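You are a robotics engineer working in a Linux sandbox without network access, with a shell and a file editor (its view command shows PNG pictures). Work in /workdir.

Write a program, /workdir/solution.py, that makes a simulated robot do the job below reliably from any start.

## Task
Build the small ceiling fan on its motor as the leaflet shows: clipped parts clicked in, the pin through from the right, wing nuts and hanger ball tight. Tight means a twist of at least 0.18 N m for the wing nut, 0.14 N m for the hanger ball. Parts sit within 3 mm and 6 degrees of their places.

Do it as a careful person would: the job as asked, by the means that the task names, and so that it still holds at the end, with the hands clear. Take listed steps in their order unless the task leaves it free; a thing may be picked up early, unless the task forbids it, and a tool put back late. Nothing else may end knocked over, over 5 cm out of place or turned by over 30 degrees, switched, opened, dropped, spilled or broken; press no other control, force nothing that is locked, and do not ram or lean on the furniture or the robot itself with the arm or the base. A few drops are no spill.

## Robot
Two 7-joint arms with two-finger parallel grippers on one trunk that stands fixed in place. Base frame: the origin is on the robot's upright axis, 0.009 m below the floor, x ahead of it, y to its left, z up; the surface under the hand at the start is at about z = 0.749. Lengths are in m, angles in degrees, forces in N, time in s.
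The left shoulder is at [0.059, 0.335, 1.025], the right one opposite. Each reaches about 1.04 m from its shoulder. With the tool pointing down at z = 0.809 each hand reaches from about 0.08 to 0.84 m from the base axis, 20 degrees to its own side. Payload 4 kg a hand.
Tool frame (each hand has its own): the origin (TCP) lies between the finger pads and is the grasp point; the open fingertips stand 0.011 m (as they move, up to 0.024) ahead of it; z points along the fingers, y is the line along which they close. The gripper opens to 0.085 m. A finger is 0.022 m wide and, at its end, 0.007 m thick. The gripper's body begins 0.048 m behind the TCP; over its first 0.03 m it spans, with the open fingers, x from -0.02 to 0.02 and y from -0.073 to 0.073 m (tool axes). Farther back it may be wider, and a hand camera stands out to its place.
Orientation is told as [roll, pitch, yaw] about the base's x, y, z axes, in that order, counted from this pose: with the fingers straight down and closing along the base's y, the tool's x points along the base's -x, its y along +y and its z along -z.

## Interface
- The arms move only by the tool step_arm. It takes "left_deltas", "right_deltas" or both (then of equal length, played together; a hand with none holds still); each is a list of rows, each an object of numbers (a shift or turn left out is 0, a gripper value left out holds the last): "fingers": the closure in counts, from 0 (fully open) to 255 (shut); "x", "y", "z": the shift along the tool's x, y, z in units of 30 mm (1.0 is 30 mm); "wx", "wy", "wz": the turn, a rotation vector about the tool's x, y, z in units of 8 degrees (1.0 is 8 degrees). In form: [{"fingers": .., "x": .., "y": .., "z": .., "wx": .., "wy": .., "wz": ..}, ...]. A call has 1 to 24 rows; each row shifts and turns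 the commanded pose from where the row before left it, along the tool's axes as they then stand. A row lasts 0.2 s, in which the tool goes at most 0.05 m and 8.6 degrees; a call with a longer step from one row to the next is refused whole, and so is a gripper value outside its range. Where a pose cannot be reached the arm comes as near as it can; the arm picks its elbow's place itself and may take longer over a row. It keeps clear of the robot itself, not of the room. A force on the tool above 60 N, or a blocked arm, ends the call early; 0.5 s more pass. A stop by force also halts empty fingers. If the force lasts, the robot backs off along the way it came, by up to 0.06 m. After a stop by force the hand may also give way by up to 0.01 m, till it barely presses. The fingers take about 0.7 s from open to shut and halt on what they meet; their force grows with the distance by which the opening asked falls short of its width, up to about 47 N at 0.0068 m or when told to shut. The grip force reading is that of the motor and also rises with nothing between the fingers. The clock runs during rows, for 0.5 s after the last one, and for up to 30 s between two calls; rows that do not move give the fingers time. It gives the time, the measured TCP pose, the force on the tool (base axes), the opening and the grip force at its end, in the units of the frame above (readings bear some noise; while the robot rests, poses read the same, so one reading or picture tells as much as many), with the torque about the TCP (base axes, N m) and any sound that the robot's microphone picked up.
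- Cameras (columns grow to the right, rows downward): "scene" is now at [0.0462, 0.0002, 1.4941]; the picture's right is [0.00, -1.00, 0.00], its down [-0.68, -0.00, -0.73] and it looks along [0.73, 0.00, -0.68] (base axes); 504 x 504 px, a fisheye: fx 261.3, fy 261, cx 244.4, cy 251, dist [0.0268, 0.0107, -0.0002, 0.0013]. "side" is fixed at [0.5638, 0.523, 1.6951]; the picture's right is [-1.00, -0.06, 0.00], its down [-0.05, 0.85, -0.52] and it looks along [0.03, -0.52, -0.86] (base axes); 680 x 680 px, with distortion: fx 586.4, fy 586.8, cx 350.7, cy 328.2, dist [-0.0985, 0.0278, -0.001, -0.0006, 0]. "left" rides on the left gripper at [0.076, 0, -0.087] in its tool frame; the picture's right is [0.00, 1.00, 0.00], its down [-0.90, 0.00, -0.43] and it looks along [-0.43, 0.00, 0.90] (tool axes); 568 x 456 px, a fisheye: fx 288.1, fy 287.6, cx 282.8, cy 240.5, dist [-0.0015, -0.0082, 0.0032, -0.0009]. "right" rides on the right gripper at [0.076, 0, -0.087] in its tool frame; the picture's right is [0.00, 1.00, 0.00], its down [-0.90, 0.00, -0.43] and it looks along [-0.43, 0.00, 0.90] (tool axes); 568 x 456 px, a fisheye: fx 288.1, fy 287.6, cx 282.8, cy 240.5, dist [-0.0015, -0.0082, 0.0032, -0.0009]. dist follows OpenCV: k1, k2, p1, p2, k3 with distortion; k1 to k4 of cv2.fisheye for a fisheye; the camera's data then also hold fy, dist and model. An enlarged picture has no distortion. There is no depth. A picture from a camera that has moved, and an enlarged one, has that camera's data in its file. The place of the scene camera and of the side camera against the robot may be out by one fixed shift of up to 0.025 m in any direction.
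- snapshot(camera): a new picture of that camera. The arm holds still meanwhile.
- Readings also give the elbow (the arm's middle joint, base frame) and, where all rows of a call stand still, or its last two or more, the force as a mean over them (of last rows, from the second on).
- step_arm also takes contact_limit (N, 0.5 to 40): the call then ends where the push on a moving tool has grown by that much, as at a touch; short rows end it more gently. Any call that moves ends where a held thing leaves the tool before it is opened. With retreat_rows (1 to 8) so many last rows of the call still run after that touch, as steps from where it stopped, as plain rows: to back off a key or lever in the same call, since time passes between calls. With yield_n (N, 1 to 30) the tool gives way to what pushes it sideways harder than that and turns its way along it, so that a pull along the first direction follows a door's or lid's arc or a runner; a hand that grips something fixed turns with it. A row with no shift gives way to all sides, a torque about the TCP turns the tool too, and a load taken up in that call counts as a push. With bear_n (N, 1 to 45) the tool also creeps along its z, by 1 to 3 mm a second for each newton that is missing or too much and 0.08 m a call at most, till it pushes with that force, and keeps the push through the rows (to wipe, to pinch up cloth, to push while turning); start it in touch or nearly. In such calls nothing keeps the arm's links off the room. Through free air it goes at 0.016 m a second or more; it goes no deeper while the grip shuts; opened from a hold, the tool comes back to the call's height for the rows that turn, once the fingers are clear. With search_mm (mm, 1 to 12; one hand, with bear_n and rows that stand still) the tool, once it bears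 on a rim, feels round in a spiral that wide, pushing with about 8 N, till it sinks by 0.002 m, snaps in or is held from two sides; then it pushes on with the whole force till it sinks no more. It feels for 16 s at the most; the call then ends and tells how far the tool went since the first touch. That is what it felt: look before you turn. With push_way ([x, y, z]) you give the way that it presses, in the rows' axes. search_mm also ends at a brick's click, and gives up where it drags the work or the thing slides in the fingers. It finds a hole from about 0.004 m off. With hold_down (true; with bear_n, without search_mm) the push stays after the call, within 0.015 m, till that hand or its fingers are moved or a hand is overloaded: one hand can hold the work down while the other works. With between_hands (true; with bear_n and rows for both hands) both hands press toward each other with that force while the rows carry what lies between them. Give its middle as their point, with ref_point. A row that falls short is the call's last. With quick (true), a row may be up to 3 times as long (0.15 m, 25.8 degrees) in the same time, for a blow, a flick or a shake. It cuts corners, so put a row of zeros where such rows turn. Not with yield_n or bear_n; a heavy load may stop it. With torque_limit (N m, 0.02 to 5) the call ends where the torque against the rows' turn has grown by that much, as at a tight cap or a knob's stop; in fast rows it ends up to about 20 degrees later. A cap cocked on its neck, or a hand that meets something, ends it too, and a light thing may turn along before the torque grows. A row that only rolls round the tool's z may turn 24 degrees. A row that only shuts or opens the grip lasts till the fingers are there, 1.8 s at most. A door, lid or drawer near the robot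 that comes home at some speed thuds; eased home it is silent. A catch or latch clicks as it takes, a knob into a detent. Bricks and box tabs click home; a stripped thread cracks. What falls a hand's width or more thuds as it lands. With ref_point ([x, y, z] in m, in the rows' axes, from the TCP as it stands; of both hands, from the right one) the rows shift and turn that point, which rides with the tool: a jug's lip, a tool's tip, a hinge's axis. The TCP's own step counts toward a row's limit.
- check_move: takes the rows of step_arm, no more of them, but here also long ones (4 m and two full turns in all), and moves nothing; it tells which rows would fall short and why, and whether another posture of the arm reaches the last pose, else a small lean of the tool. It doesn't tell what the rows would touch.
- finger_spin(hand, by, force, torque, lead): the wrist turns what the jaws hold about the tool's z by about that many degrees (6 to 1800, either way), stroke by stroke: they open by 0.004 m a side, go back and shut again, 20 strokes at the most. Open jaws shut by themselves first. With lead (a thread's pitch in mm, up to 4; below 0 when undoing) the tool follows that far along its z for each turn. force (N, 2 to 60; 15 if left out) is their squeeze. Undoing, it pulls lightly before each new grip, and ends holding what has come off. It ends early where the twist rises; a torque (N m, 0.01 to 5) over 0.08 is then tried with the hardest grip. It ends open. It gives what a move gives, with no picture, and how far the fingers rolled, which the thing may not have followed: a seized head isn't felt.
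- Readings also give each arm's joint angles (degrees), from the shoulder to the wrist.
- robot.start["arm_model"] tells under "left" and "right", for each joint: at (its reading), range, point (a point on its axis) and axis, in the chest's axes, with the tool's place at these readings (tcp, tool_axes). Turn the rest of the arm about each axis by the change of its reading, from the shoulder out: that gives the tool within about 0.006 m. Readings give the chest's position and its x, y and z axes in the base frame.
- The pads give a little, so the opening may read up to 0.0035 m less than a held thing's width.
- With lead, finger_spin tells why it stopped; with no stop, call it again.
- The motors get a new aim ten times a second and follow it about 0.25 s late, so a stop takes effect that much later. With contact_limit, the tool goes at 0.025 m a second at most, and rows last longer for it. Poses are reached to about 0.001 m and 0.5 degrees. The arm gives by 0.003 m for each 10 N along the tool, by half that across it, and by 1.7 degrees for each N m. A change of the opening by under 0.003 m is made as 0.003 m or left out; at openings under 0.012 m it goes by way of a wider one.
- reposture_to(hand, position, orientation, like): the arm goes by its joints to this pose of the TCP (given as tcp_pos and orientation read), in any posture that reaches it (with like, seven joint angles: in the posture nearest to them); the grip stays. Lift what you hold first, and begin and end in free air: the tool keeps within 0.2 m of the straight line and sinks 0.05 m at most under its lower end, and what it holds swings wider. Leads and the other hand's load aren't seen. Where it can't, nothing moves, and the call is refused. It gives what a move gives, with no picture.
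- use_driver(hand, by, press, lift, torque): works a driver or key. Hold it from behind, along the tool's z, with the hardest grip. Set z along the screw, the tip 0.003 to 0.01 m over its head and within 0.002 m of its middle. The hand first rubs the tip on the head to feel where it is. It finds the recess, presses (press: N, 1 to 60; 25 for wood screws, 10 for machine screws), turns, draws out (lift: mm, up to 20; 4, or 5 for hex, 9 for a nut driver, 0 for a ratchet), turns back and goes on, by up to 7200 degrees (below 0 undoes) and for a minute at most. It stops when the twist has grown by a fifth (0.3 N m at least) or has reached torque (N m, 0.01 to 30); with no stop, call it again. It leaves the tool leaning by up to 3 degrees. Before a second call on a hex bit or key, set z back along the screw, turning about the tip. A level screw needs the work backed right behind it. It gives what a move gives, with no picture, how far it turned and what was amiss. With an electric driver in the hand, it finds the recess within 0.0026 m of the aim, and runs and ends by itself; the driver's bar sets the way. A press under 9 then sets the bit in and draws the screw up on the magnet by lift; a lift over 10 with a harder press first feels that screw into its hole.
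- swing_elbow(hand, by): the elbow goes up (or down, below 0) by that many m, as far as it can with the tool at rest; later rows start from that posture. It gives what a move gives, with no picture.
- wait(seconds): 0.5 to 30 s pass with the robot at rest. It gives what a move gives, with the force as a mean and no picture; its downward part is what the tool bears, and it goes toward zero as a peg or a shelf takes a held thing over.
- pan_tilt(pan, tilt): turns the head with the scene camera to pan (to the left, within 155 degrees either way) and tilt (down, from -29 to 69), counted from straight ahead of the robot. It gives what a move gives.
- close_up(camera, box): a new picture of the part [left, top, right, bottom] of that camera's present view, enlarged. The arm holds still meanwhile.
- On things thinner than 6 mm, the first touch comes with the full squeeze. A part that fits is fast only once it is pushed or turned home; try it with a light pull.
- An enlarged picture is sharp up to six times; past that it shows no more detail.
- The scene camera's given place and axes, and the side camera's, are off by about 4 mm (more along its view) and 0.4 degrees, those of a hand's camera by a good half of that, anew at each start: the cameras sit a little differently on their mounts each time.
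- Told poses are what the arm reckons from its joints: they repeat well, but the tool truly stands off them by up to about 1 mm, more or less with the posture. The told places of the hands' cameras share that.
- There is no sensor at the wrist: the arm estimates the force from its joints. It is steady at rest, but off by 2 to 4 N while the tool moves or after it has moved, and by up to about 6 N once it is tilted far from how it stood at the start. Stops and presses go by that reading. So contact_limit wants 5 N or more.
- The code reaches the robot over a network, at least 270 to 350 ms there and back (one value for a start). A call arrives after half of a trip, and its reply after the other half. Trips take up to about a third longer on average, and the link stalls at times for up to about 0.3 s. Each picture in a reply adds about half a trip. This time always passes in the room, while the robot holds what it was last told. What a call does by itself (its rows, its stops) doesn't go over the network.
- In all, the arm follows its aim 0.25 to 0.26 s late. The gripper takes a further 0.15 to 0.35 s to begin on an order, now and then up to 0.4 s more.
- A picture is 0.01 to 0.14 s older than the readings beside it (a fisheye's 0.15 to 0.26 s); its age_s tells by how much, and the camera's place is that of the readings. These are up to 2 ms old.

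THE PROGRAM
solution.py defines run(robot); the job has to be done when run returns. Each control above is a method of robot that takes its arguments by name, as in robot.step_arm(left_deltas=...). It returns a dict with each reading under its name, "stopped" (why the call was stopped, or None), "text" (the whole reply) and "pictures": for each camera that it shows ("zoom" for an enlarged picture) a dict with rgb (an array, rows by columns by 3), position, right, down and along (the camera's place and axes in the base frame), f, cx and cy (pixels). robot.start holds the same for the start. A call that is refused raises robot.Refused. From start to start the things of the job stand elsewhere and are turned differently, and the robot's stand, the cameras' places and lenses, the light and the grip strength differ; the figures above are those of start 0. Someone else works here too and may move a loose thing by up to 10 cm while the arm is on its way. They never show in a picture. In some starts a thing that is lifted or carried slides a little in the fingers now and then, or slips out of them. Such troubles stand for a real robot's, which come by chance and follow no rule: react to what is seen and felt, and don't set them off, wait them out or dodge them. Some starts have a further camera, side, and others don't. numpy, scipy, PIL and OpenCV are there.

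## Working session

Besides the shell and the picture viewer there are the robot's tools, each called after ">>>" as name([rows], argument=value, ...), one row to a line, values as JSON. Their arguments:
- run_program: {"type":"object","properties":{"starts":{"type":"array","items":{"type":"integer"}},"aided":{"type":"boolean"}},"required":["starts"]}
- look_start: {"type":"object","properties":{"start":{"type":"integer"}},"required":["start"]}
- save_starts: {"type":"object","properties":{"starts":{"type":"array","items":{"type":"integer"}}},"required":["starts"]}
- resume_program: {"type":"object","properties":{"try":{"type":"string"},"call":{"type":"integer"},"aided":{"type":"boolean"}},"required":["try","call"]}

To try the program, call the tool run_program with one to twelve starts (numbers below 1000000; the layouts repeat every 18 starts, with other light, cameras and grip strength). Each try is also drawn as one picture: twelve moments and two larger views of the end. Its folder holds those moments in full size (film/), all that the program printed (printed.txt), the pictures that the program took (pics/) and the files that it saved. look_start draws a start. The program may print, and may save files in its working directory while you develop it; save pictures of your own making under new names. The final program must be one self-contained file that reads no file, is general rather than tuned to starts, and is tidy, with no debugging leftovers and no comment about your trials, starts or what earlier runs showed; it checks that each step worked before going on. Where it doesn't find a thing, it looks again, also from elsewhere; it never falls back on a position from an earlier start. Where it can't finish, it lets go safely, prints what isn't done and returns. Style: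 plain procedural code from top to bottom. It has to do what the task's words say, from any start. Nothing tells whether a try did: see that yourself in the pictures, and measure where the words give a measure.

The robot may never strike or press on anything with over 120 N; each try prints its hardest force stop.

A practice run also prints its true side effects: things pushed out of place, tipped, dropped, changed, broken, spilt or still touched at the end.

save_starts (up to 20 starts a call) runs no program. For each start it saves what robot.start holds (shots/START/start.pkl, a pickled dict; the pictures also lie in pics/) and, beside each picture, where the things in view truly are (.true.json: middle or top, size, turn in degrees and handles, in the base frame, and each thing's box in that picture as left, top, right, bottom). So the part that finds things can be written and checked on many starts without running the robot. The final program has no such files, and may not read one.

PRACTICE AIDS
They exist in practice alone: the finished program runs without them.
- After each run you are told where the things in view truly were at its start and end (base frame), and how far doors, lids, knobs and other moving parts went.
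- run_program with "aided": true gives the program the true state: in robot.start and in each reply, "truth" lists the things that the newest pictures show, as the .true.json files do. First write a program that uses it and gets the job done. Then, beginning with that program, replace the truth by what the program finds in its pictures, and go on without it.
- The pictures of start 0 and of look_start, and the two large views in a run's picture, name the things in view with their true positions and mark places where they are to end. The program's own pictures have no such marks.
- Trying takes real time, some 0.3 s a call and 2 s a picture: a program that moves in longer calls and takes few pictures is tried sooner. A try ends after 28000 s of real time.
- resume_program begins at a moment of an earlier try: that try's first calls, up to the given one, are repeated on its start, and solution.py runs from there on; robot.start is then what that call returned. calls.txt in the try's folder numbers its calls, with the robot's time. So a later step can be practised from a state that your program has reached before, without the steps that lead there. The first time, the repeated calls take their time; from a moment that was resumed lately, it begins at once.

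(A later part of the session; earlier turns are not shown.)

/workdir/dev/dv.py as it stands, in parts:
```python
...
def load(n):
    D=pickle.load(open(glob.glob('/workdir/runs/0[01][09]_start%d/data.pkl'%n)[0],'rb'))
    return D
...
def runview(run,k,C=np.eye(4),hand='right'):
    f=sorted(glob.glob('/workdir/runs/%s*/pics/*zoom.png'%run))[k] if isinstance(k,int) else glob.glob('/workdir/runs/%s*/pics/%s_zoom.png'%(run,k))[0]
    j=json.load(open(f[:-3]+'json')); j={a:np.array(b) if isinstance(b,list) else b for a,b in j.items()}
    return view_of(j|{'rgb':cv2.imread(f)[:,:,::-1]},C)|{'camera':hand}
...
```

```bash
cd /workdir; ls runs/043_start404814/pics | grep png | tr '\n' ' ' | sed 's/_zoom.png//g' | head -c 3500; echo; grep -v "step_arm$\|wait$\|close_up$" runs/043_start404814/calls.txt | cut -c1-150 | head -150
```

```text
000_left.png 000_right.png 000_scene.png 000_side.png 017 024 029 034 039 049 054 059 064 073 078 082 087 092 096 1000 1004 1008 1016 101 105 1085 1089 1093 1097 1102 110 1110 1114 1118 1122 1131 1136 1140 1146 1153 1157 1165 1171 1175 119 1216 1220 1224 1228 123 1245 1249 1253 1257 1276 127 1280 1284 1288 1307 1314 1321 1326 132 1330 1334 1338 1342 1346 1350 1354 1361 1365 1369 136 1374 1378 1382 1386 1391 1410 1414 1418 141 1425 1444 1448 1452 1456 1462 1469 146 1473 1478 1483 1487 1492 1498 1503 150 1512 155 1595 1599 159 1603 1607 1612 1619 1623 1627 1632 1637 1642 1646 1650 1654 1659 165 1667 1674 1678 1682 1686 1691 1695 1699 1703 1707 1715 1719 1723 1727 172 1731 1735 1741 1745 1752 1756 1761 1765 1769 1773 1777 177 1781 1785 1789 1793 1797 1801 1808 1812 1816 1820 1824 1828 182 1835 1839 1843 1848 1852 1856 1860 1864 1868 1875 1879 1883 1887 188 1891 1895 1899 1903 1910 1914 1918 1922 1926 192 1930 1934 1939 1943 1947 1951 1959 1967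 196 1971 1975 1979 1984 1988 1992 1996 2000 2004 2008 2016 2020 2024 2028 202 2032 2036 2040 2044 2048 2052 2056 2063 2067 2071 2075 2079 207 2083 2087 2091 2101 2107 2117 2121 2125 2129 2133 2140 2144 2148 2152 2159 2163 2167 216 2171 2175 2179 2183 2190 2197 2201 2205 2209 2213 2217 221 2221 2228 2232 2236 2243 2247 2251 2255 2259 2263 2267 2274 2278 2283 2287 2291 2295 2299 229 2303 2307 2311 2315 2319 2323 2327 2334 2338 2342 2346 234 2350 2357 2361 2365 2369 2376 2380 2385 2389 2393 2397 2401 2405 2411 2415 2420 2429 2436 2440 2444 2448 2452 2457 2461 2465 2469 2473 2480 2484 2490 2494 2498 2505 2509 2513 2517 2521 2525 2529 2533 2537 253 2541 2545 2549 2556 2560 2564 2568 2572 2578 2582 2589 258 2593 2598 2602 2606 2610 2614 2618 2622 2626 2630 2637 2641 2645 2649 2656 265 2661 2665 2669 2673 2677 2681 2685 2689 2693 2698 2702 2706 270 2710 2714 2721 2728 2732 2736 2743 2747 2752 2756 275 2760 2764 2768 2773 2777 2781 2785 2792 2796 2800 2804 2808 280 2812 2818 2823 2827 2831 2835 2839 2843 2850 2857 2861 2865 2869 286 2873 2880 2884 2889 2893 2900 2904 2908 2912 293 297 303 308 312 316 322 330 334 338 343 351 356 375 379 383 388 392 396 400 404 409 413 417 421 425 430 439 449 453 458 463 471 476 484 488 493 499 503 511 519 524 532 537 541 556 560 564 569 585 589 594 600 604 612 617 622 628 637 641 649 654 659 664 670 675 679 683 691 696 701 710 718 722 730 735 740 745 754 758 764 769 773 778 786 790 798 803 807 812 820 824 833 838 842 847 856 860 868 937 942 946 950 955 962 966 971 976 980 985 995 
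7 32.0 s reposture_to
10 40.0 s pan_tilt
419 753.3 s reposture_to
1242 2258.9 s reposture_to
1351 2477.2 s reposture_to
1674 3112.8 s reposture_to
1886 3529.4 s reposture_to
2033 3894.1 s reposture_to
2057 3931.7 s reposture_to
2107 4044.5 s reposture_to
2144 4116.1 s reposture_to
2249 4422.0 s reposture_to
2272 4457.4 s reposture_to
2502 4977.3 s reposture_to
2640 5237.3 s reposture_to
2761 5493.1 s reposture_to
2768 5512.6 s reposture_to
2810 5588.0 s reposture_to
```

```bash
cd /workdir && ls dev/*.py | tr '\n' ' '; wc -l dev/p*.py; cat dev/p8*.py
```

```text
dev/b0.py dev/chk.py dev/dv.py dev/e1.py dev/e2.py dev/e3.py dev/e4.py dev/e7.py dev/e8.py dev/e9.py dev/ed.py dev/final.py dev/g.py dev/lib0.py dev/m1.py dev/p1_core.py dev/p2_shapes.py dev/p3_models.py dev/p4_fit.py dev/p5_see.py dev/p6_move.py dev/p7_plan.py dev/p8_act.py dev/sheet.py dev/t_plan.py dev/t_survey.py dev/u.py dev/x_dev.py dev/x_util.py    251 dev/p1_core.py
    90 dev/p2_shapes.py
   180 dev/p3_models.py
   141 dev/p4_fit.py
   248 dev/p5_see.py
   343 dev/p6_move.py
   300 dev/p7_plan.py
   472 dev/p8_act.py
  2025 total


# ---------------------------------------------------------------- taking things and putting them down

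def feel_toward(hand, goal, limit=8):
    """Goes straight to the goal unless the tool meets something; gives what is left of the way."""
    way = unit((goal - tool(hand))[:3, 3])
    reply = follow(hand, line(tool(hand), goal, 10), contact_limit=limit)
    note("feel", reply["stopped"], (tool(hand) - goal)[:3, 3], read(hand, "contact_force"), extra(reply))
    return (goal - tool(hand))[:3, 3] @ way


def back_off(hand, way, distance):
    follow(hand, line(tool(hand), within_reach(hand, shift(*way * distance) @ tool(hand)), 15))


def pinch_point(pose, width):
    return moved(pose, Z * (fingertip(width) - 5))


def frame_for(thing):
    return 25 + min(PARTS[thing["name"]]["radius"], 45)


def zoom_on_load(move):
    return zoom(move["hand"], pinch_point(tool(move["hand"]), move["width"]), frame_for(move["thing"]))


def pick(move):
    """Takes the thing, after a last look from close by, and lifts it."""
    thing, hand, width, (way, jaw) = move["thing"], move["hand"], move["width"], move["take"]
    name, planned = thing["name"], thing["pose"]
    grasp = over_bench(settled(name, planned) @ move["pose"], width)
    thing["sure"] = False
    STATE["tried"].append(grasp)
    park(other(hand))
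    travel(hand, shift(*way * 70) @ grasp, [shift(*way * 30) @ grasp], jaw)
    view = zoom(hand, pinch_point(grasp, width), frame_for(thing))
    support = refit(thing, [view], (2, 2, 0.4, 1, 1, 3), 3)
    note("pick", name, hand, "lean", between(grasp[:3, 2], -Z), "support", support, "shift", (thing["pose"] - planned)[:3, 3])
    keep("pick", view, [thing])
    if support < 0.22 or gap(thing["pose"], planned)[0] > 3 + STATE["failures"]:
        raise Failed(f"the {name} has moved")
    move["grasp"] = grasp = over_bench(settled(name, thing["pose"]) @ move["pose"], width)
    thing["pose"] = afloat(name, settled(name, thing["pose"]))
    reach(hand, shift(*way * 18) @ grasp, 0.6)
    if feel_toward(hand, grasp) < (2.3 if move["seats"] else 4):
        if gap(tool(hand), grasp)[0] > 0.8:
            sweep(hand, [grasp])
        fingers(hand, 0)
    note("shut", (tool(hand) - grasp)[:3, 3], read(hand, "contact_force"), opening(hand), width, read(hand, "finger_force"))
    if not max(width - (4.5 if move["seats"] else 30), 1.5) < opening(hand) < width + 3:
        fingers(hand, jaw)
        back_off(hand, way, 70)
        raise Failed(f"the fingers did not get hold of the {name}")
    off_middle = moved(inverse(tool(hand)), pinch_point(grasp, width))[1]
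    move["pose"], STATE["load"] = inverse(thing["pose"]) @ tool(hand) @ shift(0, off_middle), move
    back_off(hand, way, 70 if way[2] < 0.99 else 45 if name == "downrod" else 25)
    move["support"] = 0.35
    held = tool(hand) @ inverse(move["pose"])
    rolls = span(18, 9) if name == "wing nut" and abs(held[2, 2]) < 0.3 else ()  # it may still be rolled as it lay
    measure_load(move, zoom_on_load(move), 3, [held @ turn(Z * roll) for roll in rolls])


def measure_load(move, view, looseness=1, slides=()):
    """Finds how the thing sits in the fingers; tells whether it shows there as clearly as it did before.

    Slides are other poses into which it may have got.
    """
    thing, hand = move["thing"], tool(move["hand"])
    model, slack = PARTS[thing["name"]]["model"], np.array([0.4, 0.3, 0.4, 1, 2, 1]) * looseness
    if opening(move["hand"]) < 1.5:
        raise Failed(f"the {thing['name']} has slipped out")
    before = hand @ inverse(move["pose"])
    pose, support = fit(model, before, [view], slack, 3, hand)
    clear = support > 0.8 * move["support"] and gap(pose, before)[0] < 1.2 * looseness
    note("load", thing["name"], "" if clear else "UNCLEAR", move["support"], support, (pose - before)[:3, 3], turn_of(inverse(hand) @ pose @ move["pose"]), "w", opening(move["hand"]), len(slides))
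    for slide in slides:
        slid, merit = fit(model, slide, [view], slack, 3, hand)
        pose, support = max((pose, support), (slid, merit - 0.02 - 0.002 * gap(slide, before)[1]), key=second)
        clear = support > 0.72 * move["support"]
    note("WIDE" if len(slides) > 9 else "rolled", clear, support, (pose - before)[:3, 3], turn_of(inverse(hand) @ pose @ move["pose"])) if slides else None
    thing["pose"] = pose if clear else before
    keep("load", view, [thing])
    if clear:
        move.update(pose=inverse(pose) @ hand, support=support)
    return clear


def examine(move):
    """Measures the held thing afresh, in front of the nearest patch of bare bench."""
    hand, floor, start = move["hand"], STATE["bench"][2, 3], tool(move["hand"])
    points = obstacles(all_but(move["thing"]))
    heights, options = height_map(points, 5), []
    for pose in (shift(x, y, 30) @ start for x in span(240, 20) for y in span(240, 20)):
        outline = cloud_of(move["thing"]["name"], pose @ inverse(move["pose"]))[::25]
        behind = np.array([cast({"pose": pose @ MOUNT}, outline, floor + rise) for rise in (1, 25, 50)])
        off_bench = abs(moved(inverse(STATE["bench"]), behind)[..., 0] - 80) > 300
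        cluttered = (heights(behind) > behind[..., 2]) | off_bench
        if moved(inverse(STATE["bench"]), outline)[:, 0].mean() > -170:
            options.append((pose, 8 * cluttered.any(0).mean() + strain(hand, pose) + gap(pose, start)[0] / 100))
    travel(hand, next((pose for pose, _ in sorted(options, key=second) if room(points, pose, 85, 21) > 20), start))
    pose, view = tool(hand), zoom_on_load(move)
    former_up, pinch = (pose @ inverse(move["grasp"]))[:3, 2], pinch_point(pose, move["width"])
    slides = [shift(*slide) @ about(pinch, pose[:3, 1] * angle) @ pose @ inverse(move["pose"])
              for slide in (-Z, -3 * Z, -5 * Z, 4 * former_up, -4 * former_up) for angle in span(42, 6)]
    if not (measure_load(move, view, 1.5) or measure_load(move, view, 1.5, slides)):
        raise Failed(f"the {move['thing']['name']} has shifted in the fingers")


def let_go(move, way, jaw):
    """Opens the fingers, draws back and sees whether the thing stays as it was left."""
    hand, thing = move["hand"], move["thing"]
    left = thing["pose"] = tool(hand) @ inverse(move["pose"])
    STATE["load"] = None
    fingers(hand, jaw)
    back_off(hand, way, 30 if abs(way[2] - 0.5) > 0.49 else 70)
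    view = zoom(hand, left[:3, 3], frame_for(thing))
    support = refit(thing, [view], (1.5, 1.5, 1, 2, 2, 3), 3)
    note("let go", thing["name"], support, gap(thing["pose"], left), nearest_seat(thing)[1])
    keep("left", view, [thing])
    thing["sure"] = support > 0.42 and gap(thing["pose"], left)[0] < 2.5


def set_down(move, place, way, jaw):
    """Lowers the held thing to a resting place, coming from the given direction, and lets go."""
    hand, width = move["hand"], move["width"]
    pose = over_bench(place @ move["pose"], width)
    travel(hand, shift(*way * 70) @ pose, [shift(*way * (32 if move["thing"]["name"] == "downrod" else 14)) @ pose])
    measure_load(move, zoom_on_load(move))
    feel_toward(hand, within_reach(hand, over_bench(place @ move["pose"], width)))
    let_go(move, way, jaw)


def put_back(move):
    """Returns what the hand holds to where it was taken from; if it is gone, it has to be looked for."""
    STATE["load"] = None
    fingers(move["hand"], 0)
    if opening(move["hand"]) < 1.5:
        STATE.update(things=all_but(move["thing"]), surveyed=False)
    else:
        STATE["load"] = move
        set_down(move, move["grasp"] @ inverse(move["pose"]), *move["take"])
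        move["thing"]["sure"] = False


def lay_down(hand):
    """Lowers what the hand holds till it rests on whatever is below, and lets go."""
    STATE["load"] = None
    feel_toward(hand, shift(0, 0, STATE["bench"][2, 3] - tool(hand)[2, 3]) @ tool(hand))
    fingers(hand, opening(hand) + 14)
    back_off(hand, Z, 70)


def drag(thing):
    """Draws a thing that cannot be taken across the bench. Fingertips that land on it press on it lightly."""
    thing["sure"] = False
    hand, (_, above, near, start, *onward), pose = plan_drag(thing)
    park(other(hand))
    travel(hand, above, width=0)
    reach(hand, near, 1)
    feel_toward(hand, shift(0, 0, 2) @ start, 6)
    left = feel_toward(hand, shift(0, 0, -3) @ start, 6)
    press = shift(0, 0, (tool(hand) - start)[2, 3] - 3 * (left > 1))
    reply = follow(hand, path_through(hand, press @ [start, *onward], 5), contact_limit=25)
    show(hand, reply, f"DRAG {left:.1f} {(onward[-1] - start)[:3, 3]} {gap(onward[-1], start)[1]:.0f}")
    thing.update(pose=pose, handled=True)
    back_off(hand, unit(0.2 * Z - tool(hand)[:3, 2]), 50)
    raise Failed(f"the {thing['name']} had to be drawn out first")


# ---------------------------------------------------------------- fitting the parts

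TIGHT = 0.45  # N m, with room for the error of the torque reading
PECKS = [(0, 0), (1.5, 0), (-1.5, 0), (0, 1.5), (0, -1.5), (3, 0), (-3, 0)]


def line_up(move):
    """Holds the part before its seat and judges both in one picture; gives the seat, and whether the part was clear."""
    name, hand = move["thing"]["name"], move["hand"]
    way, lead = way_out(name), SEATS[name][2]
    seat = min(free_seats(name), key=lambda seat: sum(gap(seat @ move["pose"], move["goal"])))
    travel(hand, shift(*way * (lead + 30)) @ seat @ move["pose"], [shift(*way * (lead + 9)) @ seat @ move["pose"]])
    view = zoom(hand, seat[:3, 3] + way * lead, 70)
    clear = measure_load(move, view)
    motor, _ = fit(MOTOR, STATE["motor"], [view], [1, 1, 0.5, 0.1, 0.1, 0.2], 2.5,
                   blockers=[solid_of(thing) for thing in STATE["things"]])
    note("motor", _, (motor - STATE["motor"])[:3, 3])
    return motor @ inverse(STATE["motor"]) @ seat, clear


def ease_in(hand, goal, way):
    """Pushes on gently to the goal's depth, letting the part lead sideways, while that gains; gives what is left."""
    left, before = feel_toward(hand, goal, 6), np.inf
    while 1 < left < before - 0.4:
        left, before = feel_toward(hand, shift(*-way * left) @ tool(hand)), left
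    return left


def mount(move):
    """Puts the held part on its seat. Where it catches, it is tried a little to each side, then measured anew."""
    name, hand, STATE["heard"] = move["thing"]["name"], move["hand"], ""
    way, (lead, short) = way_out(name), SEATS[name][2:]
    for again in (False, True, True):
        if again:
            examine(move)
        seat, clear = line_up(move)
        if not clear and not again:
            continue
        goal, left = shift(*way * short) @ seat @ move["pose"], lead - short - 2
        across = unit(np.cross(goal[:3, 1], way))
        for peck in np.array(PECKS) @ [across, np.cross(way, across)]:
            reach(hand, shift(*way * (left + 4) + peck + move["sway"]) @ goal)
            left = ease_in(hand, shift(*peck) @ goal, way)
            if left < 3:
                return let_go(move, *move["put"])
            note("CAUGHT", name, peck, left)
            back_off(hand, way, 7)
        back_off(hand, way, lead - left + 6)
    raise Failed(f"the {name} does not go on")


def lean_on(hand, way, force, rest):
    """Builds up a push against the given direction, free of side load, till a snap or the force; then eases off."""
    sunk = np.zeros(3)
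    for _ in range(14):
        felt = read(hand, "contact_force") - rest
        if "snap" in STATE["heard"] or felt @ way > force - 2:
            break
        nudge = (felt - way * min(force, felt @ way + 9)) / 1.8
        reply = follow(hand, [shift(*nudge) @ tool(hand)])
        show(hand, reply, "press")
        if reply["stopped"]:
            return
        sunk += nudge
    follow(hand, line(tool(hand), shift(*-sunk) @ tool(hand), 10))


def push_home(thing, face, leans, force):
    """Presses on a face of the part with the shut fingertips."""
    (seat, distance), way = nearest_seat(thing), way_out(thing["name"])
    poses = touches(seat @ face, leans)
    hand, (pose,) = easiest(poses[:, None], between(poses[:, :3, 2], -Z) ** 0.5 / 2, 0, all_but(thing))
    before = shift(*way * (distance + 7)) @ pose
    park(other(hand))
    travel(hand, shift(0, 0, 30) @ before, width=0)
    reach(hand, before, 0.5)
    rest = read(hand, "contact_force")
    feel_toward(hand, pose, 6)
    lean_on(hand, way, force, rest)
    sweep(hand, [before, shift(0, 0, 25) @ before], 15)


def click_in(thing):
    """Presses a block that stands right way up in its clip till the click is heard."""
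    if "snap" not in STATE["heard"]:
        find_top(thing)
        if thing["pose"][2, 2] < 0:
            raise Failed(f"the {thing['name']} is upside down")
        push_home(thing, shift(*2 * PARTS[thing["name"]]["middle"]), span(20, 4), 48)
    if "snap" not in STATE["heard"]:
        raise Failed(f"the {thing['name']} has not clicked")


def push_through(thing):
    """Pushes the pin in by its head, harder after each setback."""
    leans = [side * lean for side in (1, -1) for lean in range(45, 80, 5)]
    push_home(thing, shift(-14) @ turn(Y * -90), leans, min(12 + 8 * STATE["failures"], 36))


def resisted(reply):
    return "torque" in (reply["stopped"] or "")


def stays_put(hand):
    """Eases the fork and turns it on again slowly; tells whether the nut resists."""
    step(hand, [{"wz": -2.5}])
    reply = step(hand, [{"wz": 0.5}] * 18, torque_limit=TIGHT)
    show(hand, reply, "confirm")
    return resisted(reply)


def screw_nut(thing):
    """Drives the wing nut down with the fingers as a loose fork, half a turn at a time, till it is tight."""
    (seat, distance), jaw, stroke = nearest_seat(thing), 12.5, 204
    forks = np.array([shift(*thing["pose"][:3, 3] + 10 * Z) @ turn(moved(turn(Z * bearing), Y * -lean)) @ spin @ DOWN
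                      @ shift(0, 0, -fingertip(jaw))
                      for lean in range(0, 18, 2) for bearing in span(90, 15) for spin in ROUND])
    rolls = np.array([turn(Z * roll) for roll in range(0, stroke + 50, 25)])
    hand, (fork, *_) = easiest(shift(0, 0, 11) @ forks[:, None] @ rolls, between(forks[:, :3, 2], -Z) / 8, jaw,
                               all_but(thing))
    done = (heading(fork[:3, 0]) - heading(thing["pose"][:3, 1])) % 180
    park(other(hand))
    travel(hand, shift(0, 0, 20) @ fork @ turn(Z * done), width=jaw)
    for count in range(24):
        above = shift(0, 0, -min(0.4 * count, distance)) @ fork @ turn(Z * done)
        reach(hand, above, 0.9)
        if feel_toward(hand, shift(0, 0, -11) @ above) > 3:
            break
        rows = int((stroke - done) / 21) + 1
        reply = step(hand, [{"wz": (stroke - done) / rows / 8}] * rows, torque_limit=TIGHT)
        show(hand, reply, f"stroke {count}")
        thing["pose"] = (shift(*seat[:3, 3] + Z * max(distance - 0.4 * (count + 1), 0))
                         @ turn(Z * (heading(tool(hand)[:3, 1]) + stroke - 180)))
        if resisted(reply):
            tight = stays_put(hand) and stays_put(hand)
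            fingers(hand, 25)
            back_off(hand, Z, 25)
            if tight:
                return
            break
        step(hand, [{"wz": -2.55} | jaws(18), {}, {"z": -11 / 30}, {}, {"wz": -2.55} | jaws(jaw)] + [{"wz": -2.55}] * 8)
        done = 0
    raise Failed("the wing nut is not yet tight")


def holds_fast(hand, centre):
    """Grips the ball anew and turns it on slowly; tells whether it resists."""
    fingers(hand, opening(hand) + 10)
    fingers(hand, 0)
    reply = follow(hand, [about(centre, -Z * angle) @ tool(hand) for angle in range(3, 31, 3)], torque_limit=TIGHT)
    show(hand, reply, "confirm")
    return resisted(reply)


def screw_ball(thing):
    """Screws the ball down, a third of a turn with each new grip, till it is tight."""
    centre, width = thing["pose"][:3, 3], 40
    holds = np.array([shift(*centre) @ hold["pose"] for hold in BALL_GRIPS])
    turns = np.array([about(centre, -Z * angle) for angle in range(0, 161, 8)])
    hand, course = easiest(turns @ holds[:, None], between(holds[:, :3, 2], -Z) / 15, width + 14, all_but(thing))
    stroke = list(course[:16])
    park(other(hand))
    travel(hand, shift(0, 0, 30) @ stroke[0], width=width + 14)
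    feel_toward(hand, stroke[0])
    checkpoint("at ball")
    for _ in range(20):
        reach(hand, stroke[0], 0.6)
        fingers(hand, 0)
        show(hand, STATE["reading"], "gripped")
        reply = follow(hand, stroke[1:], torque_limit=TIGHT)
        show(hand, reply, f"stroke {_} {gap(tool(hand), stroke[0])[1]:.0f}")
        tight = resisted(reply) and holds_fast(hand, centre) and holds_fast(hand, centre)
        fingers(hand, width + 14)
        if tight:
            return back_off(hand, Z, 30)
        sweep(hand, stroke[int(gap(tool(hand), stroke[0])[1] / 8)::-1])
    raise Failed("the hanger ball is not yet tight")


FASTENINGS = {"terminal block": click_in, "capacitor": click_in, "wing nut": screw_nut, "pin": push_through,
              "hanger ball": screw_ball}


def rod_sway():
    """How far the top of the fitted downrod stands off the motor's axis."""
    rod = next(thing for thing in fitted_things() if thing["name"] == "downrod")
    views = look_twice(rod)
    support = refit(rod, views, (0.5, 0.5, 0.3, 1, 1, 0.1), 3)
    note("sway", support, moved(rod["pose"], 120 * Z) - moved(STATE["motor"], 120 * Z), rod["pose"][:3, 2] * 120)
    keep("swaya", views[0], [rod]), keep("swayb", views[1], [rod])
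    return (rod["pose"][:3, 2] - Z) * 120


def carry(thing, direct=True):
    """Takes the thing to its seat, or to a place from which it can get there."""
    move = plan(thing, direct)
    if np.isinf(move["cost"]):
        return drag(thing)
    move["goal"] = move["place"] @ move["pose"]
    move["sway"] = rod_sway() if move["final"] and thing["name"] in ON_ROD else 0
    pick(move)
    checkpoint("picked " + thing["name"], move)
    thing["handled"] = True
    if move["final"]:
        mount(move)
    else:
        set_down(move, move["place"], *move["put"])


def advance(name):
    """Takes the next small step toward having one more part of this name fitted."""
    loose = [thing for thing in STATE["things"] if not thing["fitted"]]
    due = [thing for thing in loose if thing["name"] == name]
    if name == "blade" and STATE["failures"] < 6:
        in_the_way = [thing for thing in loose if covered(thing, free_seats(name))]
        due = [thing for thing in in_the_way if thing["name"] != name] or in_the_way or due
    if STATE["load"]:
        return put_back(STATE["load"])
    if not STATE["surveyed"]:
        return survey()
    if not due:
        STATE["surveyed"] = False
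        raise Failed(f"no {name} is to be seen")
    thing = min(due, key=lambda thing: (not thing["handled"], gap(thing["pose"], STATE["motor"])[0]))
    if not thing["sure"]:
        return inspect(thing)
    if thing["name"] != name:
        return carry(thing, direct=False)
    seat, distance = nearest_seat(thing)
    if thing["fast"] and distance > 2.5:
        thing.update(sure=False, fast=np.isinf(distance))
        raise Failed(f"the {name} is not home")
    if thing["fast"] or (name not in FASTENINGS and distance < 2):
        note("FITTED", name, (inverse(seat) @ thing["pose"])[:3, 3], between(seat[:3, 2], thing["pose"][:3, 2]), "failures", STATE["failures"])
        thing.update(pose=seat, fitted=True)
        STATE.update(failures=0, tried=[])
    elif name in FASTENINGS and distance < SEATS[name][2] - 1:
        thing["sure"] = False
        FASTENINGS[name](thing)
        thing.update(fast=True, pose=nearest_seat(thing)[0])
    else:
        carry(thing)


def prepare():
    """Finds the motor and learns which hands can work on it."""
    for hand in HANDS:
        park(hand)
    view, motors = find_motor(), {}
    for hand in HANDS[::-1]:
        try:
            motors[hand] = measure_motor(hand)
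            note("motor", hand, motors[hand][:3, 3], STATE["correction"][hand][:3, 3], turn_of(STATE["correction"][hand]))
        except Failed as failure:
            print(f"The {hand} arm is left out: {failure}.")
    if not motors:
        raise Failed("neither hand could measure the motor")
    set_motor(np.mean(list(motors.values()), 0))
    STATE.update(hands=list(motors), leaflet=match_leaflet(view))


def undone():
    return [name for name in SEATS for _ in range(missing(name, fitted_things()))]


def attempt(action, *arguments):
    """Does the action or counts a setback; every fourth setback calls for a new survey."""
    try:
        action(*arguments)
    except (Failed, STATE["robot"].Refused) as failure:
        note("FAILED", action.__name__, arguments[:1] if action is advance else "", failure)
        print(f"Setback: {failure}.")
        STATE["failures"] += 1
        STATE["surveyed"] &= STATE["failures"] % 4 > 0


def assemble():
    """Works till the fan is built or one part has had too many setbacks; ends with the hands empty and clear."""
    for _ in range(600):
        if not undone() or STATE["failures"] >= 14:
            break
        if STATE["hands"]:
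            attempt(advance, undone()[0])
        else:
            attempt(prepare)
        checkpoint("step")
    if STATE["load"]:
        attempt(put_back, STATE["load"])
    if STATE["load"]:
        attempt(lay_down, STATE["load"]["hand"])
    for hand in HANDS:
        attempt(park, hand)
    print(f"Not done: {', '.join(undone())}." if undone() else "The fan is built.")


def run(robot):
    STATE.clear()
    STATE.update(robot=robot, start=robot.start, reading=robot.start, things=[], load=None, hands=[], heard="",
                 failures=0, tried=[], surveyed=False, greens={}, correction={hand: np.eye(4) for hand in HANDS},
                 random=np.random.default_rng(0))
    assemble()
```

```bash
cd /workdir && cat > dev/zs.py <<'EOF'
import sys, glob, re, cv2, numpy as np
run, a, b, cols, size = sys.argv[1], int(sys.argv[2]), int(sys.argv[3]), int(sys.argv[4]), int(sys.argv[5])
fs = sorted(((int(re.search(r'/(\d+)_zoom', f).group(1)), f) for f in glob.glob(f'/workdir/runs/{run}/pics/*_zoom.png')))
fs = [(n, f) for n, f in fs if a <= n <= b]
ims = []
for n, f in fs:
    im = cv2.resize(cv2.imread(f), (size, size), interpolation=cv2.INTER_AREA)
    cv2.putText(im, str(n), (3, 14), 0, 0.5, (0, 255, 255), 1)
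    ims.append(im)
while len(ims) % cols: ims.append(np.zeros_like(ims[0]))
cv2.imwrite('/workdir/my/a.png', np.vstack([np.hstack(ims[i:i+cols]) for i in range(0, len(ims), cols)]))
print(len(fs))
EOF
python3 dev/zs.py 043_start404814 600 870 8 200
```

```text
47
```

View /workdir/my/a.png

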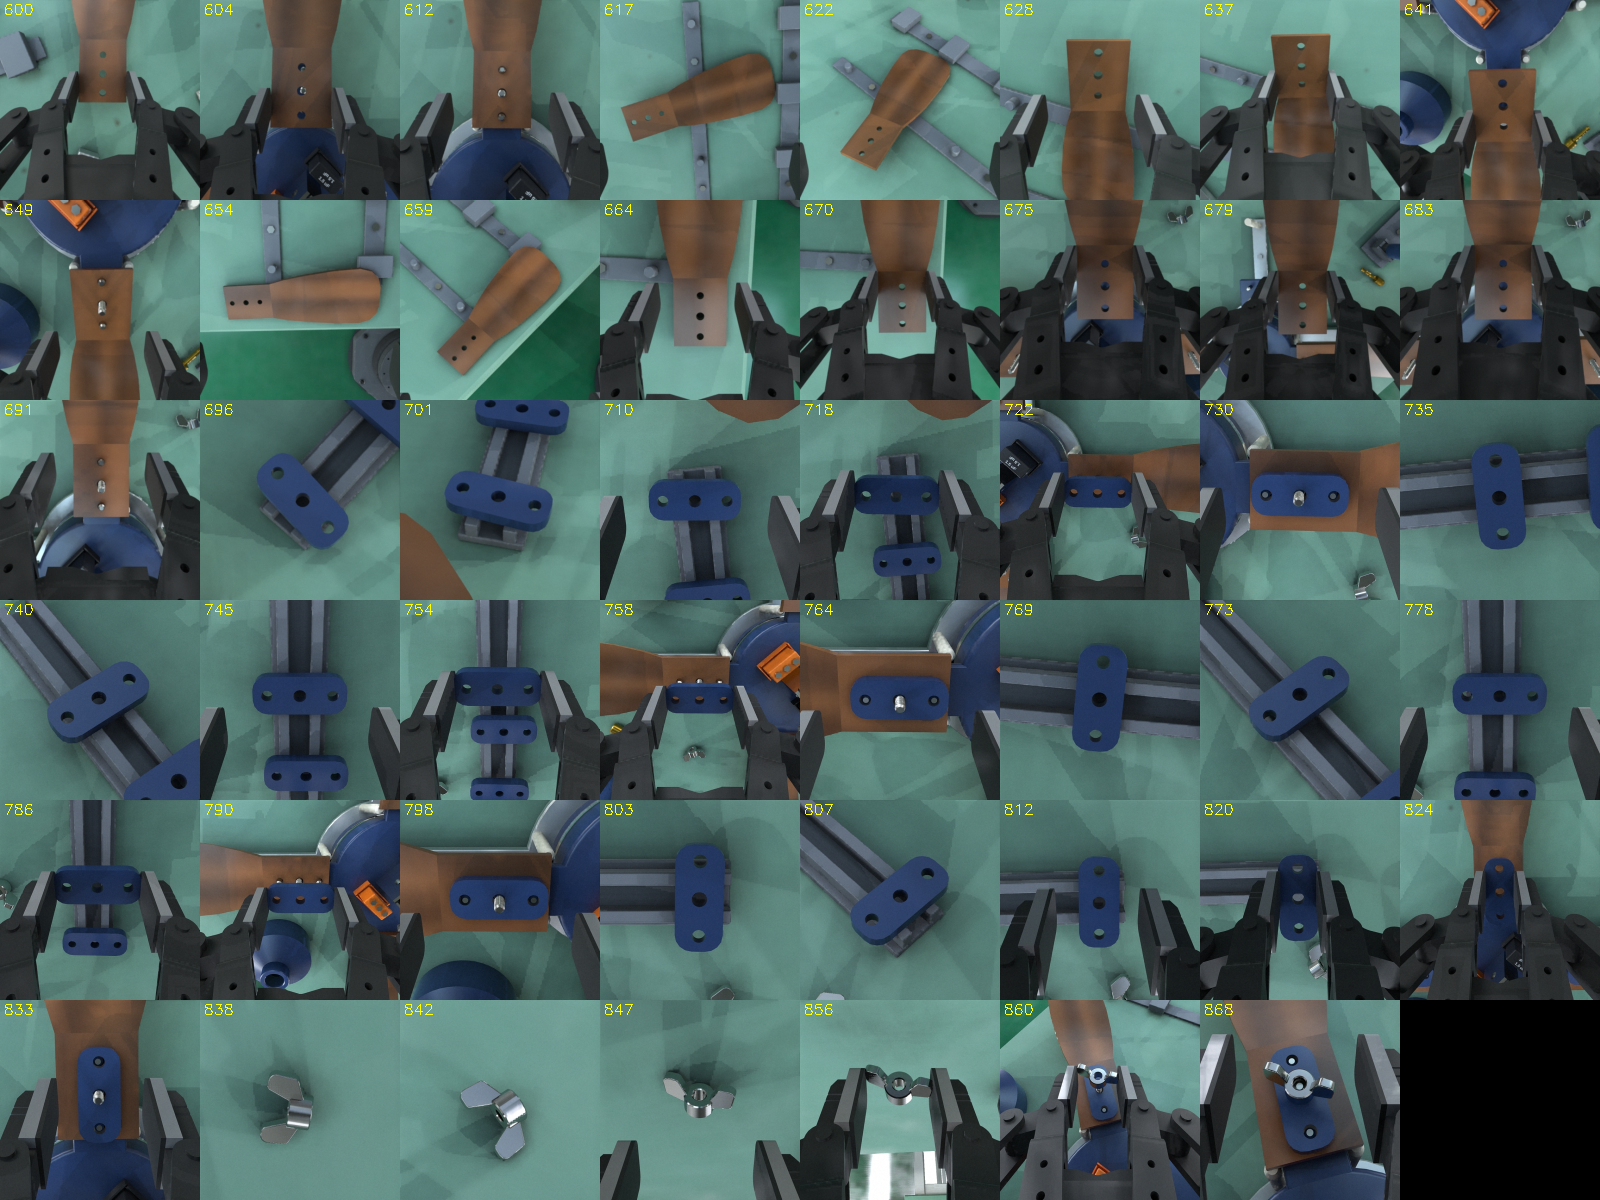

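```bash
cd /workdir && python3 dev/zs.py 043_start404814 870 1345 8 200
```

```text
54
```

View /workdir/my/a.png

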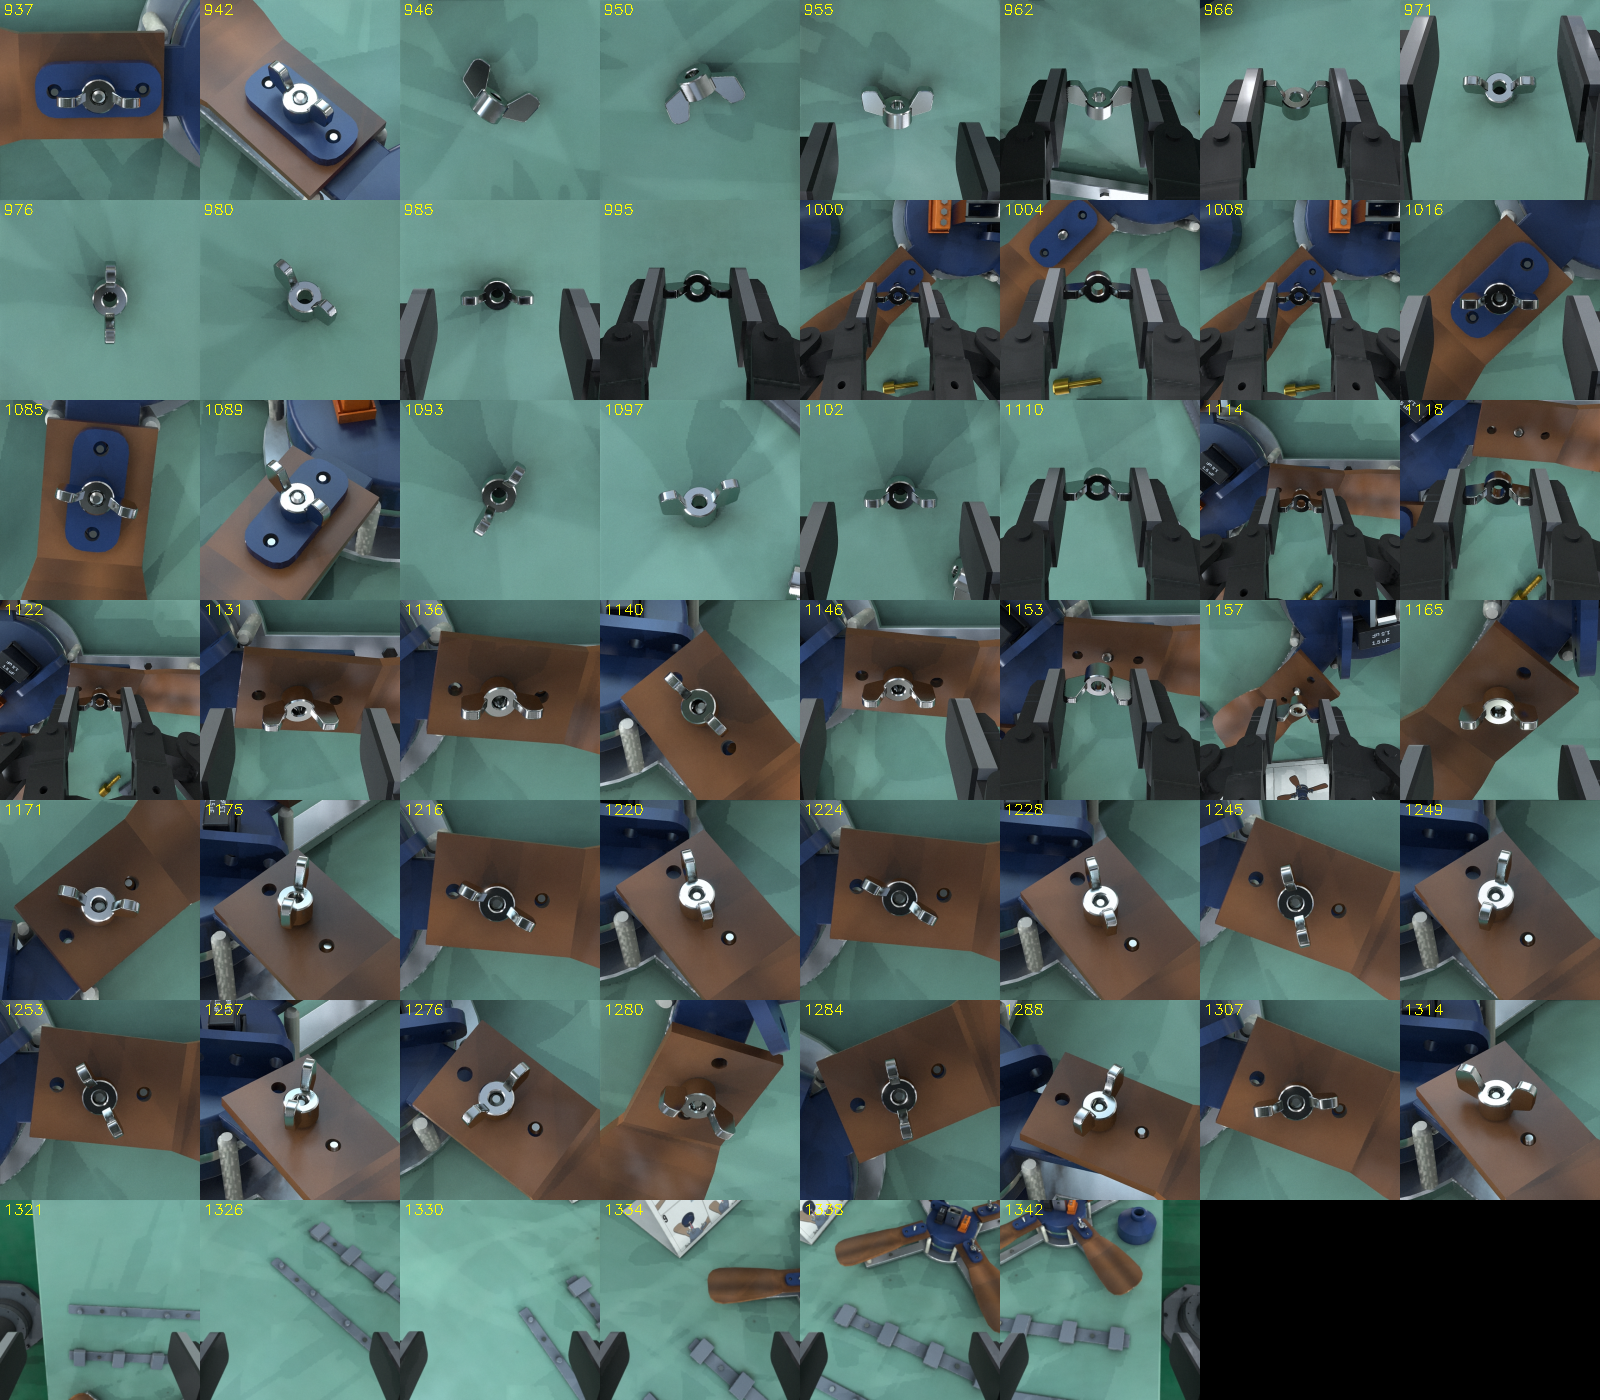

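```bash
cd /workdir && cat runs/043_start404814/pics/838_zoom.json | head -c 700; echo; python3 - <<'EOF'
import json, glob, re, numpy as np
fs = sorted(((int(re.search(r'/(\d+)_zoom', f).group(1)), f) for f in glob.glob('/workdir/runs/043_start404814/pics/*_zoom.json')))
for n,f in fs:
    if 690<=n<=1135 or 370<n<600:
        d=json.load(open(f))
        p=np.array(d['position']); a=np.array(d['along'])
        t=(0.745-p[2])/a[2]
        print(n, np.round(p*1000), np.round(a,2), 'hits', np.round((p+a*t)[:2]*1000))
EOF
ls runs/043_start404814/film
```

```text
{"position": [0.6551, -0.3943, 0.9837], "right": [-0.0968, -0.9953, -0.0021], "down": [-0.9602, 0.0928, 0.2638], "along": [-0.2623, 0.0276, -0.9646], "f": 1827.7, "cx": 275.9, "cy": 280.5, "age_s": 0.195}
375 [ 754.   20. 1043.] [-0.26  0.04 -0.96] hits [673.  34.]
379 [ 681.  155. 1018.] [ 0.04 -0.5  -0.87] hits [694.  -1.]
383 [ 650.   28. 1049.] [-0.01  0.   -1.  ] hits [647.  28.]
388 [ 681.  155. 1020.] [ 0.04 -0.5  -0.87] hits [695.  -3.]
392 [ 652.   27. 1041.] [-0.  0. -1.] hits [650.  28.]
396 [ 750.   52. 1043.] [-0.25 -0.09 -0.97] hits [674.  26.]
400 [677. 206. 978.] [ 0.05 -0.7  -0.71] hits [694. -24.]
404 [ 752.   53. 1045.] [-0.25 -0.08 -0.96] hits [674.  27.]
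409 [678. 206. 980.] [ 0.05 -0.7  -0.71] hits [696. -27.]
413 [ 651.   28. 1045.] [-0.  0. -1.] hits [650.  30.]
417 [ 739.  -10. 1042.] [-0.2   0.17 -0.97] hits [679.  43.]
421 [ 681.  154. 1016.] [ 0.03 -0.5  -0.87] hits [692.  -1.]
425 [761. -96. 987.] [ 0.12 -0.23 -0.97] hits [ 790. -155.]
430 [761. -15. 951.] [ 0.12 -0.56 -0.82] hits [ 791. -156.]
439 [ 761. -268.  840.] [ 0.2   0.76 -0.62] hits [ 792. -152.]
449 [ 762. -266.  836.] [ 0.19  0.76 -0.63] hits [ 790. -156.]
453 [ 704. -348.  818.] [-0.77 -0.27 -0.58] hits [ 607. -382.]
458 [ 705. -348.  833.] [-0.78 -0.27 -0.57] hits [ 585. -390.]
463 [ 546. -151. 1042.] [-0.22 -0.14 -0.96] hits [ 478. -195.]
471 [ 462. -308. 1024.] [ 0.05  0.25 -0.97] hits [ 476. -235.]
476 [ 568. -151.  911.] [-0.53 -0.24 -0.81] hits [ 460. -201.]
484 [ 567. -152.  906.] [-0.52 -0.24 -0.82] hits [ 463. -199.]
488 [577.   5. 896.] [-0.54  0.2  -0.82] hits [477.  43.]
493 [577.   6. 912.] [-0.54  0.2  -0.82] hits [467.  46.]
499 [ 637.  111. 1061.] [ 0.01  0.26 -0.97] hits [640. 197.]
503 [631. -35. 976.] [ 0.03  0.71 -0.71] hits [641. 196.]
511 [750. 185. 892.] [-0.29  0.06 -0.95] hits [706. 194.]
519 [752. 185. 885.] [-0.3   0.06 -0.95] hits [708. 193.]
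524 [633.  69. 946.] [-0.17  0.19 -0.97] hits [598. 108.]
532 [635.  71. 947.] [-0.17  0.19 -0.97] hits [600. 110.]
537 [ 807.  284. 1066.] [ 0.15 -0.2  -0.97] hits [857. 218.]
541 [ 726.  119. 1033.] [ 0.4   0.3  -0.87] hits [857. 219.]
556 [ 850.  258. 1064.] [ 0.22  0.12 -0.97] hits [923. 296.]
560 [768. 468. 980.] [ 0.48 -0.52 -0.71] hits [927. 295.]
564 [ 824.  245. 1068.] [-0.  0. -1.] hits [823. 245.]
569 [735. 421. 977.] [ 0.44 -0.55 -0.71] hits [877. 241.]
585 [ 816.  254. 1061.] [ 0.22  0.12 -0.97] hits [890. 294.]
589 [736. 465. 975.] [ 0.47 -0.52 -0.71] hits [889. 298.]
594 [856. 246. 910.] [ 0.14  0.   -0.99] hits [879. 247.]
691 [752. -67. 958.] [-0.02  0.01 -1.  ] hits [748. -64.]
696 [ 725. -155. 1007.] [ 0.05 -0.07 -1.  ] hits [ 738. -173.]
701 [744. -46. 956.] [ 0.08 -0.63 -0.77] hits [ 766. -220.]
710 [ 776. -159.  909.] [-0.03 -0.18 -0.98] hits [ 770. -188.]
718 [ 774. -157.  904.] [-0.04 -0.18 -0.98] hits [ 768. -186.]
722 [761.   0. 949.] [-0.14 -0.1  -0.98] hits [731. -21.]
730 [761.  -0. 953.] [-0.14 -0.1  -0.98] hits [731. -23.]
735 [ 826. -282. 1005.] [-0.26  0.05 -0.96] hits [ 756. -269.]
740 [ 680. -369.  978.] [ 0.32  0.38 -0.87] hits [ 766. -266.]
745 [ 766. -205.  897.] [-0.03 -0.35 -0.94] hits [ 762. -262.]
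754 [ 767. -205.  893.] [-0.03 -0.34 -0.94] hits [ 762. -259.]
758 [558.  26. 938.] [ 0.22 -0.25 -0.94] hits [602. -25.]
764 [557.  27. 942.] [ 0.21 -0.26 -0.94] hits [602. -27.]
769 [ 827. -322. 1001.] [-0.27 -0.01 -0.96] hits [ 756. -325.]
773 [ 672. -416.  976.] [ 0.35  0.36 -0.87] hits [ 764. -320.]
778 [ 766. -258.  898.] [-0.03 -0.35 -0.94] hits [ 762. -315.]
786 [ 767. -258.  893.] [-0.03 -0.35 -0.94] hits [ 762. -313.]
790 [659. 139. 937.] [-0.27 -0.22 -0.94] hits [604.  93.]
798 [660. 141. 942.] [-0.27 -0.22 -0.94] hits [602.  95.]
803 [ 818. -394. 1002.] [-0.26  0.02 -0.97] hits [ 749. -388.]
807 [ 656. -473.  977.] [ 0.37  0.33 -0.87] hits [ 756. -385.]
812 [ 794. -393.  917.] [-0.1   0.02 -0.99] hits [ 777. -390.]
820 [ 794. -392.  912.] [-0.1   0.01 -1.  ] hits [ 777. -391.]
824 [763. 114. 955.] [-0.08 -0.06 -1.  ] hits [746. 102.]
833 [761. 114. 960.] [-0.07 -0.06 -1.  ] hits [747. 102.]
838 [ 655. -394.  984.] [-0.26  0.03 -0.96] hits [ 590. -387.]
842 [ 524. -308.  970.] [ 0.16 -0.19 -0.97] hits [ 562. -352.]
847 [ 617. -269.  831.] [-0.21 -0.8  -0.57] hits [ 585. -391.]
856 [ 619. -270.  826.] [-0.22 -0.79 -0.57] hits [ 588. -384.]
860 [639.  48. 947.] [-0.29  0.51 -0.81] hits [566. 175.]
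868 [640.  48. 963.] [-0.3   0.51 -0.81] hits [560. 185.]
937 [ 659.  138. 1050.] [-0.21 -0.16 -0.97] hits [593.  88.]
942 [ 596.  -24. 1024.] [ 0.05  0.5  -0.87] hits [612. 136.]
946 [ 746. -130.  988.] [-0.27 -0.02 -0.96] hits [ 679. -134.]
950 [616. -30. 964.] [ 0.27 -0.42 -0.86] hits [ 686. -136.]
955 [ 765. -185.  868.] [-0.49  0.31 -0.81] hits [ 691. -138.]
962 [ 764. -185.  863.] [-0.48  0.31 -0.82] hits [ 694. -139.]
966 [ 530. -472.  886.] [ 0.11  0.55 -0.83] hits [ 548. -377.]
971 [ 529. -475.  902.] [ 0.1   0.57 -0.82] hits [ 548. -366.]
976 [ 600. -433.  986.] [-0.42  0.07 -0.9 ] hits [ 488. -414.]
980 [ 478. -336.  972.] [ 0.15 -0.21 -0.97] hits [ 512. -385.]
985 [ 530. -460.  904.] [ 0.01  0.09 -1.  ] hits [ 532. -446.]
995 [ 530. -461.  899.] [ 0.02  0.1  -0.99] hits [ 533. -446.]
1000 [602.  16. 955.] [-0.01 -0.12 -0.99] hits [600. -10.]
1004 [623.  -4. 985.] [-0.01 -0.12 -0.99] hits [620. -34.]
1008 [605.  14. 957.] [-0.03 -0.11 -0.99] hits [600.  -9.]
1016 [606.  16. 972.] [-0.03 -0.12 -0.99] hits [598. -12.]
1085 [ 645.   22. 1050.] [-0.19 -0.18 -0.96] hits [586. -36.]
1089 [ 569. -142. 1025.] [ 0.13  0.48 -0.87] hits [609.  13.]
1093 [ 745. -345.  987.] [-0.26  0.01 -0.96] hits [ 678. -343.]
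1097 [ 593. -431.  962.] [ 0.24  0.24 -0.94] hits [ 649. -375.]
1102 [ 714. -296.  896.] [-0.15 -0.23 -0.96] hits [ 691. -331.]
1110 [ 714. -296.  890.] [-0.15 -0.23 -0.96] hits [ 692. -330.]
1114 [766.   2. 949.] [-0.22 -0.17 -0.96] hits [720. -33.]
1118 [746.   4. 979.] [-0.22 -0.17 -0.96] hits [693. -38.]
1122 [771.   7. 945.] [-0.26 -0.2  -0.95] hits [717. -35.]
1131 [771.   8. 959.] [-0.26 -0.21 -0.94] hits [713. -38.]
00_0s.png
01_111s.png
02_252s.png
03_614s.png
04_948s.png
05_1438s.png
06_1964s.png
07_2826s.png
08_3304s.png
09_4062s.png
10_4746s.png
11_5647s.png
```

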